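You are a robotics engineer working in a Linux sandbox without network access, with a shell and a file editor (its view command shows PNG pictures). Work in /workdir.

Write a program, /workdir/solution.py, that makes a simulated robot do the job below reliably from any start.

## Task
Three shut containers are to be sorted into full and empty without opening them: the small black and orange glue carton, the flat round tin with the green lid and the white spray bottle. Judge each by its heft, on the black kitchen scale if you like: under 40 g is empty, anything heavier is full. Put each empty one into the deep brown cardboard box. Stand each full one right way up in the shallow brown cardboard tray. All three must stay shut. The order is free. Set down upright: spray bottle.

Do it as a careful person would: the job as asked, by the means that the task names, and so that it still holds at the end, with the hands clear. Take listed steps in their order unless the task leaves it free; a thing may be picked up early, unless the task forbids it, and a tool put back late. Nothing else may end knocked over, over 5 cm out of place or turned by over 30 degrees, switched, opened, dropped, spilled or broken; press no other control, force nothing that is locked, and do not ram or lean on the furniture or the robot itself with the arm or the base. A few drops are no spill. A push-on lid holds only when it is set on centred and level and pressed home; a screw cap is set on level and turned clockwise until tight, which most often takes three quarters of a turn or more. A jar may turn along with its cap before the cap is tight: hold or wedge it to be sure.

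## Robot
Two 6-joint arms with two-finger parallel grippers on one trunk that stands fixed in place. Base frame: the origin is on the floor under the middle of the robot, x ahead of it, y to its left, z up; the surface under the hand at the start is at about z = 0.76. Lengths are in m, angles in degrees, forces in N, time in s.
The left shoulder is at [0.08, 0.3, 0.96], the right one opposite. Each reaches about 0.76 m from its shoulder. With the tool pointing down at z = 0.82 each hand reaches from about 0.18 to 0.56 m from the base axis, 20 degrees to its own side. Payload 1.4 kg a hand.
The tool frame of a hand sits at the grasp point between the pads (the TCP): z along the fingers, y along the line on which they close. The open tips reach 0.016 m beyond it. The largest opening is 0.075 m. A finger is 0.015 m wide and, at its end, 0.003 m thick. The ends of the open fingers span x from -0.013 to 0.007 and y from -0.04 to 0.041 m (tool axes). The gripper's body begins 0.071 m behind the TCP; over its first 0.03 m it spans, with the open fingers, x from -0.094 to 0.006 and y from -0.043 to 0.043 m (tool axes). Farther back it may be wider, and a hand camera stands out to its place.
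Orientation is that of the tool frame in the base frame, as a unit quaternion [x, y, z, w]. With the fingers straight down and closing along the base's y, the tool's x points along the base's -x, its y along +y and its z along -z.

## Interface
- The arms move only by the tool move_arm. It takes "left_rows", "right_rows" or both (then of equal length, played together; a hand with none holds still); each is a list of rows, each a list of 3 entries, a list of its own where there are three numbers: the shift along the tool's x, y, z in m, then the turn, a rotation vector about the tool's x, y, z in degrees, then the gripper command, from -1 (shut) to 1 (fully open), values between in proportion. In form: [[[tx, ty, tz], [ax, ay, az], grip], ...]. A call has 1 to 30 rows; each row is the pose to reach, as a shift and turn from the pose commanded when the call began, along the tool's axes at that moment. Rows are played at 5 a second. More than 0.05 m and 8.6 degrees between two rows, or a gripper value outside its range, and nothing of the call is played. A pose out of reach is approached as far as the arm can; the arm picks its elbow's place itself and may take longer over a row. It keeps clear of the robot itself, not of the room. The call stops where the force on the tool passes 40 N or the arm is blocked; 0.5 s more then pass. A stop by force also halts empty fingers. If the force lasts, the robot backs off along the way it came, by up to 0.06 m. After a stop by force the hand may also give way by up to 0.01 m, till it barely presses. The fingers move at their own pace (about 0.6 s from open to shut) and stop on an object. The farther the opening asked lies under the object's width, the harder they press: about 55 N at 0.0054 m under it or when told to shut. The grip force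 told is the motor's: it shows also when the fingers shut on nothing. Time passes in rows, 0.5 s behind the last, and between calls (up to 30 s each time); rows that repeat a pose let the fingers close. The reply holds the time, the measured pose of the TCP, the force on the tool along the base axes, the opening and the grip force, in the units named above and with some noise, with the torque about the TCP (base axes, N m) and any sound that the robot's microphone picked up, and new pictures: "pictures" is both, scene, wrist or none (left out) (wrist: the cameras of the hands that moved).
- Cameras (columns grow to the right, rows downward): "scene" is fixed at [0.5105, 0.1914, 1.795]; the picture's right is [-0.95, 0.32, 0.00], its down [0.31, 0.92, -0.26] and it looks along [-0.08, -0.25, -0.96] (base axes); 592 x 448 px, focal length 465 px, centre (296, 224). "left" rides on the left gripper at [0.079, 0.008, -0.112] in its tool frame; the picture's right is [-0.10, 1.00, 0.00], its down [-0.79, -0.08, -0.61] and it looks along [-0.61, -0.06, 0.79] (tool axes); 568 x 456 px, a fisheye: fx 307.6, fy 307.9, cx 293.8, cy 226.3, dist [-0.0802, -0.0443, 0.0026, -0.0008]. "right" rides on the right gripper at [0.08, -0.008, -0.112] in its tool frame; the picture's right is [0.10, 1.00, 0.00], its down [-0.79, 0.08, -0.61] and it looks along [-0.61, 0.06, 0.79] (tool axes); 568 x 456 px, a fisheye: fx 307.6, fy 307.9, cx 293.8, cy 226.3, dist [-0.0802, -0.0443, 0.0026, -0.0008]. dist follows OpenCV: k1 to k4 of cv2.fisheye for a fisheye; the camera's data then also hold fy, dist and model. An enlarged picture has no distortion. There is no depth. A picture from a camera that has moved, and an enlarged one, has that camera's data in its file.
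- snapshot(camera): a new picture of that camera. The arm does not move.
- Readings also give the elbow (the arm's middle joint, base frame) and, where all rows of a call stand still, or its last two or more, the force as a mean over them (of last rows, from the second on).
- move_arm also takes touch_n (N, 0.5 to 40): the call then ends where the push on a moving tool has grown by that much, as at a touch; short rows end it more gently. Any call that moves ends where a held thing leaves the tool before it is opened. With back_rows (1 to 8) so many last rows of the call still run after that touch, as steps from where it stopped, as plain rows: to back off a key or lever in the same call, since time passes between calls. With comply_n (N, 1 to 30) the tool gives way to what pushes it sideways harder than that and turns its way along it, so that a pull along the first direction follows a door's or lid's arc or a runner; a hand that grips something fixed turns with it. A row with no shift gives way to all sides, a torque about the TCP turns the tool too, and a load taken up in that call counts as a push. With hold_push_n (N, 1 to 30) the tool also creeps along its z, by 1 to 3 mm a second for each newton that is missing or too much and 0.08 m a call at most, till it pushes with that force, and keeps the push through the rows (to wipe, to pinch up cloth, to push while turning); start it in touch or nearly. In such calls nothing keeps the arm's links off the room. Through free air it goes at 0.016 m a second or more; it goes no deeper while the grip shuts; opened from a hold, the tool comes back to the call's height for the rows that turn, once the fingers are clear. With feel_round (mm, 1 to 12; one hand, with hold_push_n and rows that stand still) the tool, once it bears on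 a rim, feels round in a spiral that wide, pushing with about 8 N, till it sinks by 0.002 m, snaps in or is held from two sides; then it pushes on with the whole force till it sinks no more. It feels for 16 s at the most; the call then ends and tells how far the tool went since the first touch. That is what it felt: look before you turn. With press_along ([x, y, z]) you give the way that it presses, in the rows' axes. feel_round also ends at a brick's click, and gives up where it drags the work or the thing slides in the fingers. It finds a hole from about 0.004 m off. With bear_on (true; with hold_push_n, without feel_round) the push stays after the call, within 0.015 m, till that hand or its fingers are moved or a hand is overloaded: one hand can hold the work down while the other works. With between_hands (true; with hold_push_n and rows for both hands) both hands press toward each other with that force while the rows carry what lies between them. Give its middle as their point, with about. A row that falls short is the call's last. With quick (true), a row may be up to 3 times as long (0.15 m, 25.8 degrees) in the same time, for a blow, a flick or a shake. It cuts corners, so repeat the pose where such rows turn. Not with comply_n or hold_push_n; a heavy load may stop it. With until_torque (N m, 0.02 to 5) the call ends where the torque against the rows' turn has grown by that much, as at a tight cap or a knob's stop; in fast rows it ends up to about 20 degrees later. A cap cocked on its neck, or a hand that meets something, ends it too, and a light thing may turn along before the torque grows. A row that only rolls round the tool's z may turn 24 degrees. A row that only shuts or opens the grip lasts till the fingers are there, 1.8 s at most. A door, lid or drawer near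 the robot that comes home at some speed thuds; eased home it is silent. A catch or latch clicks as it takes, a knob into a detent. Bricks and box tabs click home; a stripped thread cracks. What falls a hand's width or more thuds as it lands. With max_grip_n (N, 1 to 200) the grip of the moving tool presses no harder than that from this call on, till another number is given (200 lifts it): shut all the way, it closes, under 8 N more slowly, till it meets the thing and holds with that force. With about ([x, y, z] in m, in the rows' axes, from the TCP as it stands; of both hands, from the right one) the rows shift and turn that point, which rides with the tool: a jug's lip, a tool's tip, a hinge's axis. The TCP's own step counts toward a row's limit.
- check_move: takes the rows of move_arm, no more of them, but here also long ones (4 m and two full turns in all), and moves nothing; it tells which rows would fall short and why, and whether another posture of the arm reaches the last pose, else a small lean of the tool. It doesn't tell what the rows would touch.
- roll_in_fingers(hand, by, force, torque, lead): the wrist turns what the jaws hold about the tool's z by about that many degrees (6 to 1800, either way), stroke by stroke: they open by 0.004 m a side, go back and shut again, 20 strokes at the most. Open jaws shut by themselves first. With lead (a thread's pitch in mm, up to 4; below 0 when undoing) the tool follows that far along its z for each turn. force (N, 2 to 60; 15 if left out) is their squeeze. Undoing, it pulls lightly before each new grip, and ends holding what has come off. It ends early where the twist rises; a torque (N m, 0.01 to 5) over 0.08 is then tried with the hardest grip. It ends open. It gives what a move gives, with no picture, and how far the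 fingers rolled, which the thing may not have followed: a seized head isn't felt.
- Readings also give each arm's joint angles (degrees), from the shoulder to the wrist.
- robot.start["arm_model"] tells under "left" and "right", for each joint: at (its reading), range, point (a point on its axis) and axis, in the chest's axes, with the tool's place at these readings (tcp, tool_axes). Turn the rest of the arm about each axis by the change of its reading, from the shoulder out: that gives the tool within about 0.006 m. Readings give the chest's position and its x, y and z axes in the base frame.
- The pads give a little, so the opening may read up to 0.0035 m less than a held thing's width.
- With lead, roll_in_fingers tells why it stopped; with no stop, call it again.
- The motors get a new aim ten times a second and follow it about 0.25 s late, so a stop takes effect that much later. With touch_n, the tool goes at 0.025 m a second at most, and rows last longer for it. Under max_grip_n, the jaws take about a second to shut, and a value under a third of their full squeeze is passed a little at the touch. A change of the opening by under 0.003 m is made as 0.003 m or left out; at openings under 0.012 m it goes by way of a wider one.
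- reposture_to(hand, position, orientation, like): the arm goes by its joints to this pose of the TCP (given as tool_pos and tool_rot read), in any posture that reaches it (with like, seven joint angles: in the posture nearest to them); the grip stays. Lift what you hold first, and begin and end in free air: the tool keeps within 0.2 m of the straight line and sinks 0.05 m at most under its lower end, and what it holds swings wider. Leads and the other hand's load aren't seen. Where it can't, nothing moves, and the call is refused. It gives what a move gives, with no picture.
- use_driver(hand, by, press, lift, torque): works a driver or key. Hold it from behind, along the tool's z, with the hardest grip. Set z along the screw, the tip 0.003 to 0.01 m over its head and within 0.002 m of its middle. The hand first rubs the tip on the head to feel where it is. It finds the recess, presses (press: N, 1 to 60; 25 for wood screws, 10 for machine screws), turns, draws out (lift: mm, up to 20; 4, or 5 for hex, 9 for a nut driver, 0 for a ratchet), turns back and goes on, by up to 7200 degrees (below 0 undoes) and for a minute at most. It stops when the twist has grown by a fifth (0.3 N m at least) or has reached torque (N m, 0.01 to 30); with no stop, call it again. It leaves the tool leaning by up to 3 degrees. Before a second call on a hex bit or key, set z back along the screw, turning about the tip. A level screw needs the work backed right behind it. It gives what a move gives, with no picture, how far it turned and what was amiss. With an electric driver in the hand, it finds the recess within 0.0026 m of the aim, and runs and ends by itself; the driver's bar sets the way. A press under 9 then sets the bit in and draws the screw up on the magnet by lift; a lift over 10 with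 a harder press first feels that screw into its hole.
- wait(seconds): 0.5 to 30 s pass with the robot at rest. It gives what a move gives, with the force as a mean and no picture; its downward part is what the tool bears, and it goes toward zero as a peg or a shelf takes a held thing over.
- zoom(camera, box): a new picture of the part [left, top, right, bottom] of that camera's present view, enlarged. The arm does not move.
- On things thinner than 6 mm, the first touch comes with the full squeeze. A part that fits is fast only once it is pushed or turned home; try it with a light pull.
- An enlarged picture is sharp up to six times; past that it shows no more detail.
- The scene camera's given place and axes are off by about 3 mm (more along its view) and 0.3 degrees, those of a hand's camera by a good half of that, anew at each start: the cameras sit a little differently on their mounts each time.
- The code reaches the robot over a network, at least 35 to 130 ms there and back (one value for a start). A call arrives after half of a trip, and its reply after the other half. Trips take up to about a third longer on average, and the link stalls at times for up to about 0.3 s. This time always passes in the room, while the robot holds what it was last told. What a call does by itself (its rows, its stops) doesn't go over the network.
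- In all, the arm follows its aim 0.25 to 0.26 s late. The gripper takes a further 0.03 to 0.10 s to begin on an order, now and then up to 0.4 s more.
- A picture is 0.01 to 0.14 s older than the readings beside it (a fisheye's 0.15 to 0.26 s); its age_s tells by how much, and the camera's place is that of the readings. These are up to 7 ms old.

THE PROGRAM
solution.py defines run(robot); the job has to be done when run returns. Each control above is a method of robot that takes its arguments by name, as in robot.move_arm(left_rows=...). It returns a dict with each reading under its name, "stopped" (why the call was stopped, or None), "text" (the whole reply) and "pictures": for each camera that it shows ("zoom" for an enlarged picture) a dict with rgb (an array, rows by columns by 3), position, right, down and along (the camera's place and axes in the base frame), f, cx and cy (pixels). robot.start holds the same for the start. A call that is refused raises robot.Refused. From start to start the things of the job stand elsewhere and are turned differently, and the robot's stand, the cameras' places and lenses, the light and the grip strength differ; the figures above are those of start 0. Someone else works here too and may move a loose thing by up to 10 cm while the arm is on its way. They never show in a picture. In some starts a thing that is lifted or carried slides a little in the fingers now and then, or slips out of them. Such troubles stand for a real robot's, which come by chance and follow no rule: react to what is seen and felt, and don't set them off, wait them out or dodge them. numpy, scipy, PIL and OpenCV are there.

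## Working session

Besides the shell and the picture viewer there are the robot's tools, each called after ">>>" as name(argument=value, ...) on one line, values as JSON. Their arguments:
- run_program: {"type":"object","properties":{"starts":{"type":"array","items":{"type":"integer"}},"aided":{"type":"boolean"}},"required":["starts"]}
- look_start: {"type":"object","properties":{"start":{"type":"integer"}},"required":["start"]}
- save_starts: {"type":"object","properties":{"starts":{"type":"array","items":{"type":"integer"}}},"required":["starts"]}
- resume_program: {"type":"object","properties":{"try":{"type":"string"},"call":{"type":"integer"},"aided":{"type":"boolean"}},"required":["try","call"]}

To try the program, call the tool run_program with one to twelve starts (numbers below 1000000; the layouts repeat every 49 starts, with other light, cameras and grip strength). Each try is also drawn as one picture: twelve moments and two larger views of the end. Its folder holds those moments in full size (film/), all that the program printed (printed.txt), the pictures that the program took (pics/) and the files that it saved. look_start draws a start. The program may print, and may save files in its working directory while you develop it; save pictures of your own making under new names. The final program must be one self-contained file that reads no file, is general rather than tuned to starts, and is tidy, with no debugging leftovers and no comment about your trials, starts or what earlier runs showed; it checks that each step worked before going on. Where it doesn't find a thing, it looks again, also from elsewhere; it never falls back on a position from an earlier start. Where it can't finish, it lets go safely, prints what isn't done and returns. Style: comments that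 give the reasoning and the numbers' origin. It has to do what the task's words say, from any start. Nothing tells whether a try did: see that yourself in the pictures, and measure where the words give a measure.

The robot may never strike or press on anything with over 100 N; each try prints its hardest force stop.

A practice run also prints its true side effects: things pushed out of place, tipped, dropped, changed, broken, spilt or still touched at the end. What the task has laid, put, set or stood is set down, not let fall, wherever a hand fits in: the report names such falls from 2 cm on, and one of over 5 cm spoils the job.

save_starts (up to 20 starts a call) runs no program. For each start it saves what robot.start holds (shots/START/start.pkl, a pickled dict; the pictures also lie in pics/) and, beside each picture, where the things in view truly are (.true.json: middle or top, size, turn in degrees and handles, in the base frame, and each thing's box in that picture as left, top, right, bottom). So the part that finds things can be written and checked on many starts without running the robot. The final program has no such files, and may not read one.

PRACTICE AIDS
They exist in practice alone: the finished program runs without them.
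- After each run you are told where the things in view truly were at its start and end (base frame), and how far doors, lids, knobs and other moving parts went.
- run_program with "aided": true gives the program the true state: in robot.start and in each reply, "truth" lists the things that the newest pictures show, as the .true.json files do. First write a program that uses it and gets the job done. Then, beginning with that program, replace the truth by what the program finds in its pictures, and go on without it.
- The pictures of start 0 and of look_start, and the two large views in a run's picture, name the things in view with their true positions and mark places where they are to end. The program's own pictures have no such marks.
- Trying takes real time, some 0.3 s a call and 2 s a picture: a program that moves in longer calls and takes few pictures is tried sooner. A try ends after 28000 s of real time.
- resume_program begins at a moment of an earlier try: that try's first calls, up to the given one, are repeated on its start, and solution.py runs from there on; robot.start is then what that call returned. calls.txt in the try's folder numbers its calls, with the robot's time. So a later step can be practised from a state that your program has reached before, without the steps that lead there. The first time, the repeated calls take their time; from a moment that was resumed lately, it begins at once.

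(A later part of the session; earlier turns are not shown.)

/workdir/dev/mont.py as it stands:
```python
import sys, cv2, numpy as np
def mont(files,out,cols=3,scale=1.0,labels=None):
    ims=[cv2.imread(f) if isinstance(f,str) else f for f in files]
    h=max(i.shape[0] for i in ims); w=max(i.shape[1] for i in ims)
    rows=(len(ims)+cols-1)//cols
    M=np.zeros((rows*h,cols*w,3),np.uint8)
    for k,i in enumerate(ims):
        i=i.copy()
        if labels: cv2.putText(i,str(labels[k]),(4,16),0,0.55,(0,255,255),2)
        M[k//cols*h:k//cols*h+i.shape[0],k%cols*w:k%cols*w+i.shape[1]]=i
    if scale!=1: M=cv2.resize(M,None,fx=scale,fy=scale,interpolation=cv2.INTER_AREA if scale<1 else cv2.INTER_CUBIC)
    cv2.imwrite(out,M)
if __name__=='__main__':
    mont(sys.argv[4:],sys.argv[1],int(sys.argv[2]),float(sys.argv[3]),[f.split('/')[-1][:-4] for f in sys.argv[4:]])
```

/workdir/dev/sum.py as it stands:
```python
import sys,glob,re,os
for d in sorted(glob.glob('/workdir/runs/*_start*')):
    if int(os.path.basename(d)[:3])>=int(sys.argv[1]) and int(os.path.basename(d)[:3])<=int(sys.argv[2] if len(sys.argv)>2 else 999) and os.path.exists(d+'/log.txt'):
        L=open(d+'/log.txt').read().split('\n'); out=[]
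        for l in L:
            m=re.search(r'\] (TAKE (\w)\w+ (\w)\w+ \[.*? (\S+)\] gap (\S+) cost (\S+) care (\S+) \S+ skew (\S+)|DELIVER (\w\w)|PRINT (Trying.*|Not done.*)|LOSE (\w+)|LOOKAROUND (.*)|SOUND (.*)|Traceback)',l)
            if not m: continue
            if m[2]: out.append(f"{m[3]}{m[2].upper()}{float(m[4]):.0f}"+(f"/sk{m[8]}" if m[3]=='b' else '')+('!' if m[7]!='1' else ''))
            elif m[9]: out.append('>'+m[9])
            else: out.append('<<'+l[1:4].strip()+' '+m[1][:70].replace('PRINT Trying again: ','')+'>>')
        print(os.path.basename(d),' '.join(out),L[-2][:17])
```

>>> run_program(starts=[0,2,3,4,5,8], aided=true)

```text
start 0: the program ran to its end; ended at 278 s after 170 calls; force stops 0; side effects: none; picture: runs/026_start0/film.png
truly, at the start (base frame, m): glue box middle [0.405, -0.13, 0.773], turned 92.0 degrees; packing box middle [0.53, -0.27, 0.802], turned 90.0 degrees; needle tin middle [0.6, -0.1, 0.768], turned 90.0 degrees; carton lid top [0.587, 0.18, 0.764], turned -89.0 degrees; spray bottle middle [0.623, 0.0, 0.895], turned 180.0 degrees; glue box flap middle [0.407, -0.18, 0.777], turned to 90.0 degrees (shut 90.0, open 0.0); box lid middle [0.587, 0.18, 0.772], turned -89.0 degrees; kitchen scale middle [0.53, -0.52, 0.769], turned -90.0 degrees; kitchen scale tare button middle [0.444, -0.575, 0.779], slid to -0.0 (shut 0.0, open 0.002); tin lid middle [0.6, -0.1, 0.774], turned 90.0 degrees; mixing cup middle [0.7, 0.25, 0.781], turned 90.0 degrees; slotted base middle [0.72, -0.36, 0.763], turned 94.0 degrees; glue cap middle [0.77, 0.306, 0.771], turned -144.0 degrees; spray bottle trigger middle [0.659, 0.0, 0.985], turned to -0.0 degrees (shut 0.0, open 20.0); napkin holder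 middle [0.765, -0.125, 0.797], turned 93.0 degrees; napkin holder middle [0.765, 0.125, 0.797], turned 88.0 degrees
truly, at the end (base frame, m): glue box middle [0.528, -0.233, 0.777], turned -90.0 degrees; packing box middle [0.53, -0.27, 0.802], turned 90.0 degrees; needle tin middle [0.6, -0.1, 0.768], turned 90.0 degrees; carton lid top [0.582, 0.18, 0.764], turned -88.0 degrees; spray bottle middle [0.57, 0.233, 0.899], turned 138.0 degrees
truly, parts that move: glue box flap turns from 90 (shut) to 0 (open) degrees: 90 at the start, 90 to 90 on the way, 90 at the end; kitchen scale tare button slides from 0 (shut) to 2 (open) mm: -0 at the start, -0 to -0 on the way, -0 at the end; spray bottle trigger turns from 0 (shut) to 20 (open) degrees: -0 at the start, -0 to -0 on the way, -0 at the end
calls 170 time 277.3 cpu 25

start 2: the program ran to its end; ended at 353 s after 228 calls; force stops 0; side effects: none; picture: runs/026_start2/film.png
truly, at the start (base frame, m): glue box middle [0.41, 0.055, 0.773], turned -84.0 degrees; packing box middle [0.54, -0.284, 0.802], turned -141.0 degrees; needle tin middle [0.6, -0.1, 0.768], turned 90.0 degrees; carton lid top [0.549, 0.191, 0.764], turned 99.0 degrees; spray bottle middle [0.623, 0.0, 0.895], turned 180.0 degrees; glue box flap middle [0.404, 0.105, 0.777], turned to 90.0 degrees (shut 90.0, open 0.0); box lid middle [0.549, 0.191, 0.772], turned 99.0 degrees; kitchen scale middle [0.53, -0.52, 0.769], turned -90.0 degrees; kitchen scale tare button middle [0.444, -0.575, 0.779], slid to -0.0 (shut 0.0, open 0.002); tin lid middle [0.6, -0.1, 0.774], turned 90.0 degrees; mixing cup middle [0.7, 0.25, 0.781], turned 90.0 degrees; slotted base middle [0.72, -0.36, 0.763], turned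 94.0 degrees; glue cap middle [0.77, 0.306, 0.771], turned -144.0 degrees; spray bottle trigger middle [0.659, 0.0, 0.985], turned to -0.0 degrees (shut 0.0, open 20.0); napkin holder middle [0.765, 0.125, 0.797], turned 88.0 degrees; napkin holder middle [0.765, -0.125, 0.797], turned 93.0 degrees
truly, at the end (base frame, m): glue box middle [0.523, -0.3, 0.777], turned -141.0 degrees; packing box middle [0.54, -0.284, 0.802], turned -141.0 degrees; needle tin middle [0.56, 0.13, 0.771], turned 173.0 degrees; carton lid top [0.549, 0.191, 0.764], turned 99.0 degrees; spray bottle middle [0.55, 0.233, 0.899], turned 143.0 degrees
truly, parts that move: glue box flap turns from 90 (shut) to 0 (open) degrees: 90 at the start, 90 to 90 on the way, 90 at the end; kitchen scale tare button slides from 0 (shut) to 2 (open) mm: -0 at the start, -0 to -0 on the way, -0 at the end; spray bottle trigger turns from 0 (shut) to 20 (open) degrees: -0 at the start, -0 to -0 on the way, -0 at the end
calls 228 time 352.4 cpu 27

start 3: the program ran to its end; ended at 380 s after 229 calls; force stops 0; side effects: none; picture: runs/026_start3/film.png
truly, at the start (base frame, m): glue box middle [0.434, -0.01, 0.773], turned -3.0 degrees; packing box middle [0.437, -0.289, 0.802], turned 93.0 degrees; needle tin middle [0.55, -0.1, 0.768], turned 90.0 degrees; carton lid top [0.406, 0.199, 0.764], turned 57.0 degrees; spray bottle middle [0.638, 0.005, 0.895], turned 92.0 degrees; box lid middle [0.406, 0.199, 0.772], turned 57.0 degrees; kitchen scale middle [0.48, -0.52, 0.769], turned -90.0 degrees; tin lid middle [0.55, -0.1, 0.774], turned 90.0 degrees; mixing cup middle [0.65, 0.25, 0.781], turned 90.0 degrees; kitchen scale tare button middle [0.394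, -0.575, 0.779], slid to -0.0 (shut 0.0, open 0.002); slotted base middle [0.67, -0.36, 0.763], turned 94.0 degrees; glue box flap middle [0.384, -0.008, 0.777], turned to 90.0 degrees (shut 90.0, open 0.0); glue cap middle [0.72, 0.306, 0.771], turned -144.0 degrees; napkin holder middle [0.715, 0.125, 0.797], turned 88.0 degrees; napkin holder middle [0.715, -0.125, 0.797], turned 93.0 degrees; spray bottle trigger middle [0.639, -0.032, 0.985], turned to -0.0 degrees (shut 0.0, open 20.0)
truly, at the end (base frame, m): glue box middle [0.436, -0.284, 0.777], turned -87.0 degrees; packing box middle [0.437, -0.289, 0.802], turned 93.0 degrees; needle tin middle [0.364, 0.14, 0.771], turned 146.0 degrees; carton lid top [0.405, 0.2, 0.764], turned 57.0 degrees; spray bottle middle [0.434, 0.247, 0.899], turned 87.0 degrees
truly, parts that move: kitchen scale tare button slides from 0 (shut) to 2 (open) mm: -0 at the start, -0 to -0 on the way, -0 at the end; glue box flap turns from 90 (shut) to 0 (open) degrees: 90 at the start, 90 to 90 on the way, 90 at the end; spray bottle trigger turns from 0 (shut) to 20 (open) degrees: -0 at the start, -0 to -0 on the way, -0 at the end
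calls 229 time 380.1 cpu 28

start 4: the program ran to its end; ended at 362 s after 187 calls; force stops 0; side effects: none; picture: runs/026_start4/film.png
truly, at the start (base frame, m): glue box middle [0.409, -0.004, 0.773], turned 97.0 degrees; packing box middle [0.581, -0.171, 0.802], turned 6.0 degrees; carton lid top [0.505, 0.235, 0.764], turned 104.0 degrees; spray bottle middle [0.682, 0.09, 0.895], turned 78.0 degrees; kitchen scale middle [0.53, -0.47, 0.769], turned -90.0 degrees; kitchen scale tare button middle [0.444, -0.525, 0.779], slid to -0.0 (shut 0.0, open 0.002); glue box flap middle [0.416, -0.054, 0.777], turned to 90.0 degrees (shut 90.0, open 0.0); tin lid middle [0.6, -0.05, 0.774], turned 90.0 degrees; slotted base middle [0.72, -0.31, 0.763], turned 94.0 degrees; box lid middle [0.505, 0.235, 0.772], turned 104.0 degrees; engraved panel middle [0.758, -0.473, 0.761], turned 96.0 degrees; napkin holder middle [0.765, -0.075, 0.797], turned 93.0 degrees
truly, at the end (base frame, m): glue box middle [0.547, -0.177, 0.777], turned 6.0 degrees; packing box middle [0.581, -0.171, 0.802], turned 6.0 degrees; needle tin middle [0.52, 0.175, 0.772], turned 89.0 degrees; carton lid top [0.505, 0.235, 0.764], turned 104.0 degrees; spray bottle middle [0.682, 0.09, 0.895], turned 78.0 degrees
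truly, parts that move: kitchen scale tare button slides from 0 (shut) to 2 (open) mm: -0 at the start, -0 to -0 on the way, -0 at the end; glue box flap turns from 90 (shut) to 0 (open) degrees: 90 at the start, 90 to 90 on the way, 90 at the end; spray bottle trigger turns from 0 (shut) to 20 (open) degrees: -0 at the start, -0 to -0 on the way, -0 at the end
calls 187 time 361.6 cpu 35

start 5: the program ran to its end; ended at 407 s after 254 calls; force stops 0; side effects: none; picture: runs/026_start5/film.png
truly, at the start (base frame, m): glue box middle [0.4, 0.014, 0.773], turned -69.0 degrees; packing box middle [0.475, -0.241, 0.802], turned -4.0 degrees; needle tin middle [0.6, -0.05, 0.768], turned 90.0 degrees; carton lid top [0.506, 0.301, 0.764], turned 49.0 degrees; spray bottle middle [0.674, 0.049, 0.895], turned -162.0 degrees; box lid middle [0.506, 0.301, 0.772], turned 49.0 degrees; kitchen scale middle [0.53, -0.47, 0.769], turned -90.0 degrees; kitchen scale tare button middle [0.444, -0.525, 0.779], slid to -0.0 (shut 0.0, open 0.002); glue box flap middle [0.381, 0.061, 0.777], turned to 90.0 degrees (shut 90.0, open 0.0); mixing cup middle [0.7, 0.3, 0.781], turned 90.0 degrees; tin lid middle [0.6, -0.05, 0.774], turned 90.0 degrees; slotted base middle [0.72, -0.31, 0.763], turned 94.0 degrees; glue cap middle [0.77, 0.356, 0.771], turned -144.0 degrees; napkin holder middle [0.765, 0.175, 0.797], turned 88.0 degrees; spray bottle trigger middle [0.709, 0.06, 0.985], turned to -0.0 degrees (shut 0.0, open 20.0); engraved panel middle [0.758, -0.473, 0.761], turned 96.0 degrees
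truly, at the end (base frame, m): glue box middle [0.452, -0.242, 0.777], turned 176.0 degrees; packing box middle [0.475, -0.241, 0.802], turned -4.0 degrees; carton lid top [0.506, 0.301, 0.764], turned 49.0 degrees; spray bottle middle [0.534, 0.335, 0.899], turned -161.0 degrees
truly, parts that move: kitchen scale tare button slides from 0 (shut) to 2 (open) mm: -0 at the start, -0 to -0 on the way, -0 at the end; glue box flap turns from 90 (shut) to 0 (open) degrees: 90 at the start, 90 to 90 on the way, 90 at the end; spray bottle trigger turns from 0 (shut) to 20 (open) degrees: -0 at the start, -0 to -0 on the way, -0 at the end
calls 254 time 406.2 cpu 39

start 8: the program ran to its end; ended at 391 s after 236 calls; force stops 0; side effects: none; picture: runs/026_start8/film.png
truly, at the start (base frame, m): glue box middle [0.37, 0.009, 0.773], turned 21.0 degrees; packing box middle [0.37, -0.187, 0.802], turned 101.0 degrees; needle tin middle [0.5, -0.05, 0.768], turned 90.0 degrees; carton lid top [0.401, 0.263, 0.764], turned 97.0 degrees; spray bottle middle [0.538, 0.112, 0.895], turned -91.0 degrees; kitchen scale middle [0.43, -0.47, 0.769], turned -90.0 degrees; kitchen scale tare button middle [0.344, -0.525, 0.779], slid to -0.0 (shut 0.0, open 0.002); slotted base middle [0.62, -0.31, 0.763], turned 94.0 degrees; tin lid middle [0.5, -0.05, 0.774], turned 90.0 degrees; glue box flap middle [0.323, -0.009, 0.777], turned to 90.0 degrees (shut 90.0, open 0.0); box lid middle [0.401, 0.263, 0.772], turned 97.0 degrees; engraved panel middle [0.658, -0.473, 0.761], turned 96.0 degrees; napkin holder middle [0.665, -0.075, 0.797], turned 93.0 degrees; plain panel middle [0.648, -0.597, 0.761], turned 85.0 degrees; napkin holder middle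 [0.742, -0.077, 0.797], turned 89.0 degrees
truly, at the end (base frame, m): glue box middle [0.365, -0.182, 0.777], turned -79.0 degrees; packing box middle [0.37, -0.187, 0.802], turned 101.0 degrees; needle tin middle [0.41, 0.191, 0.771], turned 128.0 degrees; carton lid top [0.401, 0.263, 0.764], turned 97.0 degrees; spray bottle middle [0.399, 0.318, 0.899], turned -112.0 degrees
truly, parts that move: kitchen scale tare button slides from 0 (shut) to 2 (open) mm: -0 at the start, -0 to -0 on the way, -0 at the end; glue box flap turns from 90 (shut) to 0 (open) degrees: 90 at the start, 90 to 90 on the way, 90 at the end; spray bottle trigger turns from 0 (shut) to 20 (open) degrees: -0 at the start, -0 to -0 on the way, -0 at the end
calls 236 time 389.9 cpu 34
```

```bash
cd /workdir; python3 dev/sum.py 26; grep -v "   go \|creep" runs/026_start0/log.txt | tail -32 | cut -c1-230; tail -12 runs/026_start4/log.txt | cut -c1-200
```

```text
026_start0 >sc >bo <<93 the bottle has been moved.>> <<97 LOSE bottle>> >tr <<169 LOSE bottle>> <<170 PRINT Not done: the tin.>> [170 277.3 c 25] 
026_start2 >sc >bo >tr >sc >tr [228 352.4 c 27] 
026_start3 <<39 LOOKAROUND ['scale']>> >sc >bo >sc >tr >tr [229 380.1 c 28] 
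026_start4 >sc <<75 LOSE carton>> <<75 the carton isn't where it was.>> >bo >ta >sc >tr <<187 PRINT Not done: the bottle.>> [187 361.6 c 35] 
026_start5 >sc >bo >sc >ta >tr >tr [254 406.2 c 39] 
026_start8 <<41 LOOKAROUND ['scale']>> >sc >sc >tr >tr >sc >bo >tr [236 389.9 c 34] 
[ 78 156.2 c 19]       carton[ 522.6 -236.6  873.3]@-90 err[-1.4  4.4  5.3]@0
[ 79 156.2 c 19] look right box dpose [-0.8 -1.4  1.2 -0.   1.2] dthing [-0.6 -0.7] box:0.97/0.53 carton:0.94/0.61 tin:0.80/0.65 box[ 524.8 -268.6  760. ]@90 err[-5.2  1.4  0. ]@-0
[ 79 156.2 c 19] SETDOWN [ 524.9 -235.7  786.7  -90.2   -9.9] at [ 521.8 -235.   897.3  -89.9   -9.2]
[ 82 164.2 c 19] LOWERED 3.9
[ 86 169.3 c 20] look right carton dpose [-1.2  1.4 -0.3  0.1  0.6] dthing [-2.4 -0. ] box:0.95/0.48 carton:0.95/1.00 tin:0.94/0.56 carton[ 523.3 -238.   764. ]@-90 err[-4.7  2.   0. ]@-0
[ 90 178.3 c 20] survey box:0.88/1.00 tray:0.89/1.00 scale:0.84/0.86 bottle:0.79/1.00 carton:0.84/0.93 tin:0.97/0.88
[ 90 178.3 c 20]       box[ 524.8 -268.6  760. ]@90 err[-5.2  1.4  0. ]@-0
[ 90 178.3 c 20]       carton[ 523.3 -238.   764. ]@-90 err[-4.7  2.   0. ]@-0
[ 90 178.3 c 21] TAKE left bottle [ 614.9    4.  1004.9   -0.7   75. ] gap 0.075 cost 0.3 care 1 0.01 skew -180
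[ 93 187.8 c 21] look left bottle dpose [-4.7  0.1  4.7 -0.1 -0.4] dthing [21.3  3.3] bottle:0.68/0.55 bottle[637.6   7.3 760. ]@177 err[17.6  7.3  0. ]@-3
[ 93 187.8 c 21] PRINT Trying again: the bottle has been moved.
[ 97 197.0 c 21] LOSE bottle
[ 98 197.0 c 22]    sightings scene bottle [(1.79, [616.0, 4.0])]
[ 98 197.0 c 22] survey box:0.87/1.00 tray:0.89/1.00 scale:0.85/0.86 carton:0.84/0.93 tin:0.97/0.88 bottle:0.80/1.00
[ 98 197.0 c 22]       bottle[616.4   3.8 760. ]@180 err[-3.6  3.8  0. ]@-0
[ 98 197.0 c 23] TAKE left bottle [ 614.9    3.8 1004.9   -0.3   75. ] gap 0.075 cost 0.3 care 1 0.01 skew -180
[101 207.4 c 23] look left bottle dpose [-6.4 -0.7 -0.8 -0.  -0. ] dthing [18.2  3.3] bottle:0.68/0.57 bottle[634.6   7.2 760. ]@177 err[14.6  7.2  0. ]@-3
[104 211.9 c 23] look left bottle dpose [ 0.5 -0.3 -2.9  0.  -0.1] dthing [0.2 1.4] bottle:0.70/0.55 bottle[634.7   8.5 760. ]@176 err[14.7  8.5  0. ]@-4
[108 219.3 c 23]    shut gap 23.8 [ 633.5    8.6 1005.9   -4.5   74.9]
[117 227.9 c 23] PRINT The bottle weighs about 802 g.
[117 227.9 c 23] DELIVER tray [ 577.1  231.8 1009.9  -43.7   74.9] height 52 care 1 0.01
[143 249.0 c 23] survey box:0.87/1.00 tray:0.91/0.67 scale:0.85/0.86 carton:0.85/0.93 tin:1.00/1.00 bottle:0.16/0.51
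[143 249.0 c 23]       bottle[577.4 230.5 817.2]@136 err[20.7 -4.5 -6.8]@-3
[143 249.0 c 23] SETDOWN [ 577.1  231.8 1009.9  -43.7   74.9] at [ 576.5  231.4 1063.1  -43.9   74.9]
[158 261.5 c 23] LOWERED -7.5
[165 269.2 c 24] look left bottle dpose [ 2.  -0.7  2.   0.8  0.7] dthing [10.2 -0.1] box:0.75/0.70 scale:0.70/0.24 tin:0.85/1.00 bottle:0.73/0.54 bottle[590.1 226.7 764. ]@134 err[22.3 -8.3  0. ]@-4
[169 277.3 c 24] LOSE bottle
[170 277.3 c 25]    sightings scene bottle [(1.79, [565.0, 237.0])]
[170 277.3 c 25] survey box:0.86/1.00 tray:0.79/0.99 scale:0.84/0.86 carton:0.85/0.93 tin:1.00/1.00 bottle:0.83/1.00
[170 277.3 c 25]       bottle[564.7 236.7 764. ]@138 err[-3.1  1.7  0. ]@0
[170 277.3 c 25] PRINT Not done: the tin.
[170 277.3 c 25] END
[173 332.4 c 33] SETDOWN [509.6 175.9 781.3  54.6  44.8] at [508.9 172.  824.8  53.8  43.4]
[176 337.8 c 33]    go right [509.6 175.9 824.8  54.6  44.8] miss [0.5 0.1 2.9 0.  0.1] load 0.0 heft 0.6 gap 64.8
[178 342.2 c 33]    go right [509.6 175.9 793.3  54.6  44.8] miss [-0.6 -1.5 -2.1 -0.  -0.6] load 0.0 heft 0.8 gap 64.8
[179 344.7 c 33]    go right [509.6 175.9 776.3  54.6  44.8] miss [-0.8  0.5  4.4  0.1 -0.1] load 0.0 heft 0.5 gap 64.8
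[179 344.7 c 33] LOWERED -0.6
[182 349.8 c 33]    go right [510.1 176.9 841.8  54.6  45.1] miss [-0.7 -1.4 -5.8  0.  -0.5] load 0.0 heft 0.0 gap 74.9
[183 349.8 c 33] look right tin dpose [-1.7  1.1 -0.8  0.2  0.1] dthing [ 2.2 -1.6] tray:0.94/0.92 bottle:0.86/0.42 tin:0.96/1.00 tin[517.2 183.1 764. ]@-1 err[-2.8  8.1  0. ]@-0
[187 361.6 c 33] survey tray:0.91/1.00 box:0.86/1.00 scale:0.79/0.86 bottle:0.81/1.00 tin:0.65/1.00 carton:0.52/1.00
[187 361.6 c 33]       tray[500.1 241.5 760. ]@104 err[-4.9  6.5  0. ]@0
[187 361.6 c 33]       tin[517.2 183.1 764. ]@-1 err[-2.8  8.1  0. ]@-0
[187 361.6 c 35] PRINT Not done: the bottle.
[187 361.6 c 35] END
```

```bash
cd /workdir && python3 dev/mont.py dev/m.png 2 1 runs/026_start0/o101_left.jpg runs/026_start0/o165_left.jpg; grep "creep\|LOWERED" runs/026_start0/log.txt | cut -c16-150
```

```text
] LOWERED 3.0
] LOWERED 3.9
]       creep [633.3   9.    1. ] miss [-1.6  0.6 -7. ] [0.2 0.2 0.8] load 1.0 heft 1.7 gap 23.8
]       creep [633.4   8.8   0.3] miss [-1.5  0.4 -7.7] [0.3 0.3 0.6] load 2.0 heft 2.6 gap 23.8
]       creep [633.    7.4  -0.4] miss [-2.  -1.  -8.4] [0.4 0.3 0.5] load 3.0 heft 3.6 gap 23.8
]       creep [634.1   9.2  -0.9] miss [-0.8  0.8 -8.9] [0.3 0.6 0. ] load 4.0 heft 4.3 gap 23.8
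]       creep [633.1   8.9  -1.1] miss [-1.9  0.5 -9.2] [0.4 0.3 0.9] load 5.0 heft 5.8 gap 23.8
]       creep [633.2   8.5  -1.3] miss [-1.8  0.1 -9.5] [0.4 0.4 0.5] load 6.0 heft 6.6 gap 23.8
]       creep [635.2   8.9   2.8] miss [ 0.4  0.3 -5.1] [ 0.3  0.3 -0.3] load 7.0 heft 6.9 gap 23.8
]       creep [634.7   8.1   5.7] miss [-0.1 -0.4 -2.3] [ 0.2  0.2 -0.3] load 8.0 heft 7.9 gap 23.8
]       creep [635.7   7.3  14.7] miss [ 1.1 -0.8 -1.2] [ 0.4 -0.3 -0.1] load 7.9 heft 7.7 gap 23.8
]       creep [635.3   8.   27.3] miss [ 0.7 -0.2  1.4] [ 0.1 -0.2 -0.1] load 7.9 heft 7.7 gap 23.8
]       creep [635.2   8.8  33.6] miss [ 0.5  0.1 -2.7] [ 0.1  0.2 -0.2] load 7.9 heft 7.7 gap 23.8
]       creep [634.8   7.4  42. ] miss [ 0.1 -0.7 -4. ] [ 0.3  0.2 -0.2] load 7.9 heft 7.7 gap 23.8
]       creep [635.2   7.9  56.1] miss [ 0.6 -0.3  0.2] [ 0.   0.1 -0.4] load 7.9 heft 7.4 gap 23.8
]       creep [633.   20.6  58.8] miss [1.2 1.3 2.9] [-0.1 -0.3  0. ] load 7.9 heft 7.5 gap 23.8
]       creep [629.1  31.3  56.1] miss [0.  0.8 0.1] [-0.2  0.4 -0.3] load 7.9 heft 7.4 gap 23.8
]       creep [625.6  42.   57.3] miss [-0.6  0.5  1.3] [-0.2  0.1  0.1] load 7.9 heft 7.5 gap 23.8
]       creep [623.7  51.8  57. ] miss [ 0.3 -0.9  1. ] [ 0.2 -0.6  0.5] load 7.9 heft 7.7 gap 23.8
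]       creep [619.4  63.3  56.5] miss [-1.1 -0.5  0.4] [-0.2  0.4 -0.4] load 7.9 heft 7.4 gap 23.8
]       creep [617.5  75.4  57.2] miss [-0.3  0.5  1.3] [-0.1 -0.2  0.3] load 7.9 heft 7.7 gap 23.8
]       creep [615.1  86.4  57.3] miss [0.4 0.3 1.2] [-0.1  0.2 -0.5] load 7.9 heft 7.2 gap 23.8
]       creep [611.9  96.9  55.8] miss [-0.1 -0.3 -0.3] [ 0.   0.1 -0.1] load 7.9 heft 7.3 gap 23.8
]       creep [609.3 108.2  57. ] miss [-0.  -0.2  1.1] [ 0.  -0.4  0.5] load 7.9 heft 7.7 gap 23.8
]       creep [606.5 119.3  56.5] miss [ 0.1 -0.1  0.4] [-0.1  0.3 -0.6] load 7.9 heft 7.1 gap 23.8
]       creep [602.6 131.4  53.4] miss [-1.2  0.8 -2.5] [-0.   0.1  0.6] load 7.9 heft 7.8 gap 23.8
]       creep [600.6 141.4  56.2] miss [-0.  -0.3  0.2] [-0.1  0.2 -0.4] load 7.9 heft 7.3 gap 23.8
]       creep [597.1 153.   54.7] miss [-0.9  0.1 -1.2] [ 0.  -0.2  0.7] load 7.9 heft 7.9 gap 23.8
]       creep [595.7 164.2  57.3] miss [0.7 0.1 1.3] [-0.  -0.  -0.3] load 7.9 heft 7.4 gap 23.8
]       creep [591.  175.3  53.3] miss [-1.4  0.1 -2.7] [-0.1  0.3  0.2] load 7.9 heft 7.7 gap 23.8
]       creep [589.6 186.5  57.1] miss [0.2 0.2 1.1] [-0.  -0.1  0. ] load 7.9 heft 7.6 gap 23.8
]       creep [586.3 198.   55. ] miss [-0.3  0.5 -1. ] [ 0.   0.2 -0.1] load 7.9 heft 7.5 gap 23.8
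]       creep [583.5 208.1  51.9] miss [-0.5 -0.5 -3.9] [ 0.3 -0.2  0.8] load 7.9 heft 8.1 gap 23.8
]       creep [580.1 219.9  55.9] miss [-0.7  0.1 -0.1] [-0.2  0.1  0.3] load 7.9 heft 8.1 gap 23.8
]       creep [577.4 230.5  57.2] miss [-0.8 -0.4  1.3] [-0.1 -0.3  0.5] load 7.9 heft 8.1 gap 23.8
]       creep [579.5 230.4  59.7] miss [ 1.7 -0.5  2.3] [-0.  -0.1 -0.6] load 7.9 heft 7.6 gap 23.8
]       creep [578.6 230.3  46.4] miss [-0.5 -0.2 -1.4] [ 0.1  0.2 -0.2] load 7.9 heft 7.7 gap 23.8
]       creep [579.4 229.9  33.2] miss [ 0.9 -0.8 -2.7] [ 0.4  0.2 -0.5] load 7.9 heft 7.4 gap 23.8
]       creep [577.8 231.2  25.2] miss [-0.3  0.3  1.2] [-0.1 -0.1  0.2] load 7.9 heft 7.7 gap 23.8
]       creep [578.2 229.8  20.3] miss [ 0.1 -1.1  0.1] [ 0.1 -0.1 -0. ] load 7.9 heft 7.5 gap 23.8
]       creep [578.6 230.8  18.1] miss [ 0.6 -0.1  2.8] [-0.1 -0.3  0.1] load 7.9 heft 7.6 gap 23.8
]       creep [579.1 229.5  15.8] miss [ 1.3 -1.4  5.3] [-0.3 -0.  -0.9] load 7.9 heft 6.9 gap 23.8
]       creep [578.4 230.8   5.8] miss [ 0.5 -0.   0.5] [ 0.   0.  -0.3] load 7.9 heft 7.4 gap 23.8
]       creep [578.1 230.5   0.7] miss [ 0.1 -0.4  0.5] [-0.   0.2 -0.6] load 7.9 heft 7.2 gap 23.8
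]       creep [578.3 230.1  -2.7] miss [ 0.3 -0.7  2.1] [-0.1 -0.3  0.3] load 7.9 heft 7.8 gap 23.8
]       creep [579.2 230.2  -2.2] miss [ 1.3 -0.7  7.5] [-0.4 -0.3 -0.4] load 7.9 heft 7.1 gap 23.8
]       creep [579.3 229.8  -2.3] miss [ 1.6 -1.1 12.3] [-0.9 -0.5 -0.4] load 7.9 heft 7.0 gap 23.8
]       creep [579.5 229.5  -2.5] miss [ 1.8 -1.4 17. ] [-1.3 -0.7 -0.4] load 7.9 heft 6.9 gap 23.8
]       creep [579.5 228.9  -3. ] miss [ 1.9 -2.1 21.5] [-1.6 -0.8 -0.7] load 7.9 heft 6.4 gap 23.8
]       creep [580.6 227.2  -3.5] miss [ 3.  -3.7 26. ] [-1.6 -1.  -1.5] load 7.9 heft 5.5 gap 23.8
] LOWERED -7.5
```

View /workdir/dev/m.png

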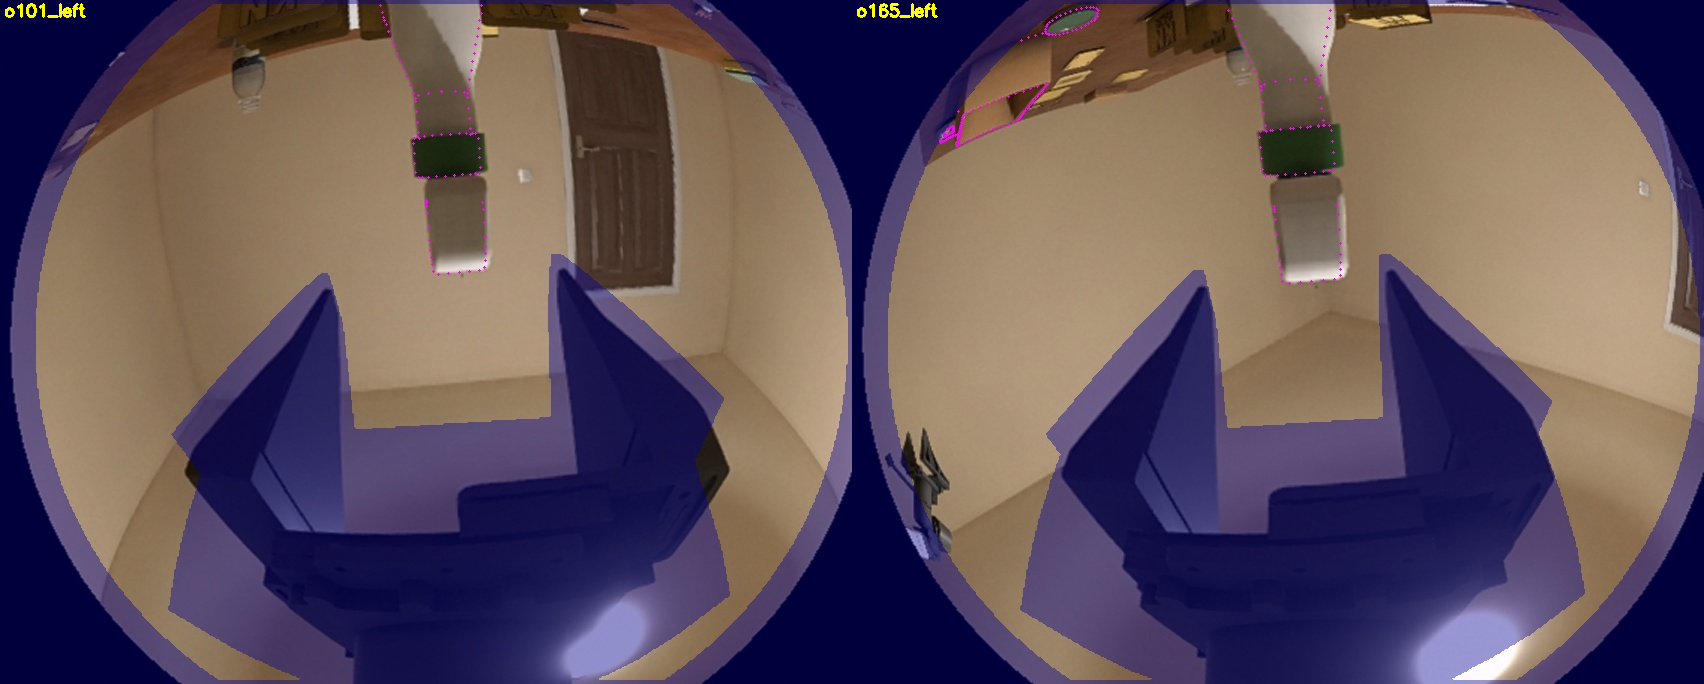

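```bash
cd /workdir; ls; ls src dev runs | head -100; wc -l src/*.py; cat dev/build.sh
```

```text
dev
pics
runs
shots
solution.py
src
start0
dev:
__pycache__
build.sh
cam.py
cover.py
data.py
debug.py
e1.py
e2.py
e3.py
ed.py
edge.py
kin.py
m.png
m2.png
mont.py
p1.py
p2.py
p3.py
p4.py
reg.pkl
sol.py
sum.py
t1.py
t10.py
t11.py
t2.py
t3.py
t4.py
t5.py
t6.py
t7.py
t8.py
t9.py
v1.py
v2.py
v3.py
v4.py
v5.py
v6.py
x1.py
x2.py
x3.py
x4.py
x5.py
x6.py
x_base.py

runs:
004_start2
005_start5
006_start13
007_start21
007_start32
007_start4
008_start12
008_start13
008_start28
008_start39
009_start37
010_start6
011_start22
012_start22
013_start6
014_start6
015_start0
015_start1
015_start2
015_start3
015_start4
015_start5
015_start7
015_start8
016_start4
017_start4
018_start4
019_start0
020_start0
021_start4
022_start4
023_start4
024_start4
025_start2
026_start0
026_start2
026_start3
026_start4
026_start5
026_start8

src:
00_head.py
10_shapes.py
20_vision.py
25_display.py
30_arm.py
40_plan.py
45_lookout.py
50_job.py
   56 src/00_head.py
  222 src/10_shapes.py
  222 src/20_vision.py
   55 src/25_display.py
  306 src/30_arm.py
  363 src/40_plan.py
  151 src/45_lookout.py
  295 src/50_job.py
 1670 total
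cd /workdir; cat src/[0-9]*.py > dev/sol.py
if [ "$1" = dbg ]; then cat dev/sol.py dev/debug.py > solution.py; fi
if [ "$1" = final ]; then cp dev/sol.py solution.py; fi
python3 -m py_compile dev/sol.py
```

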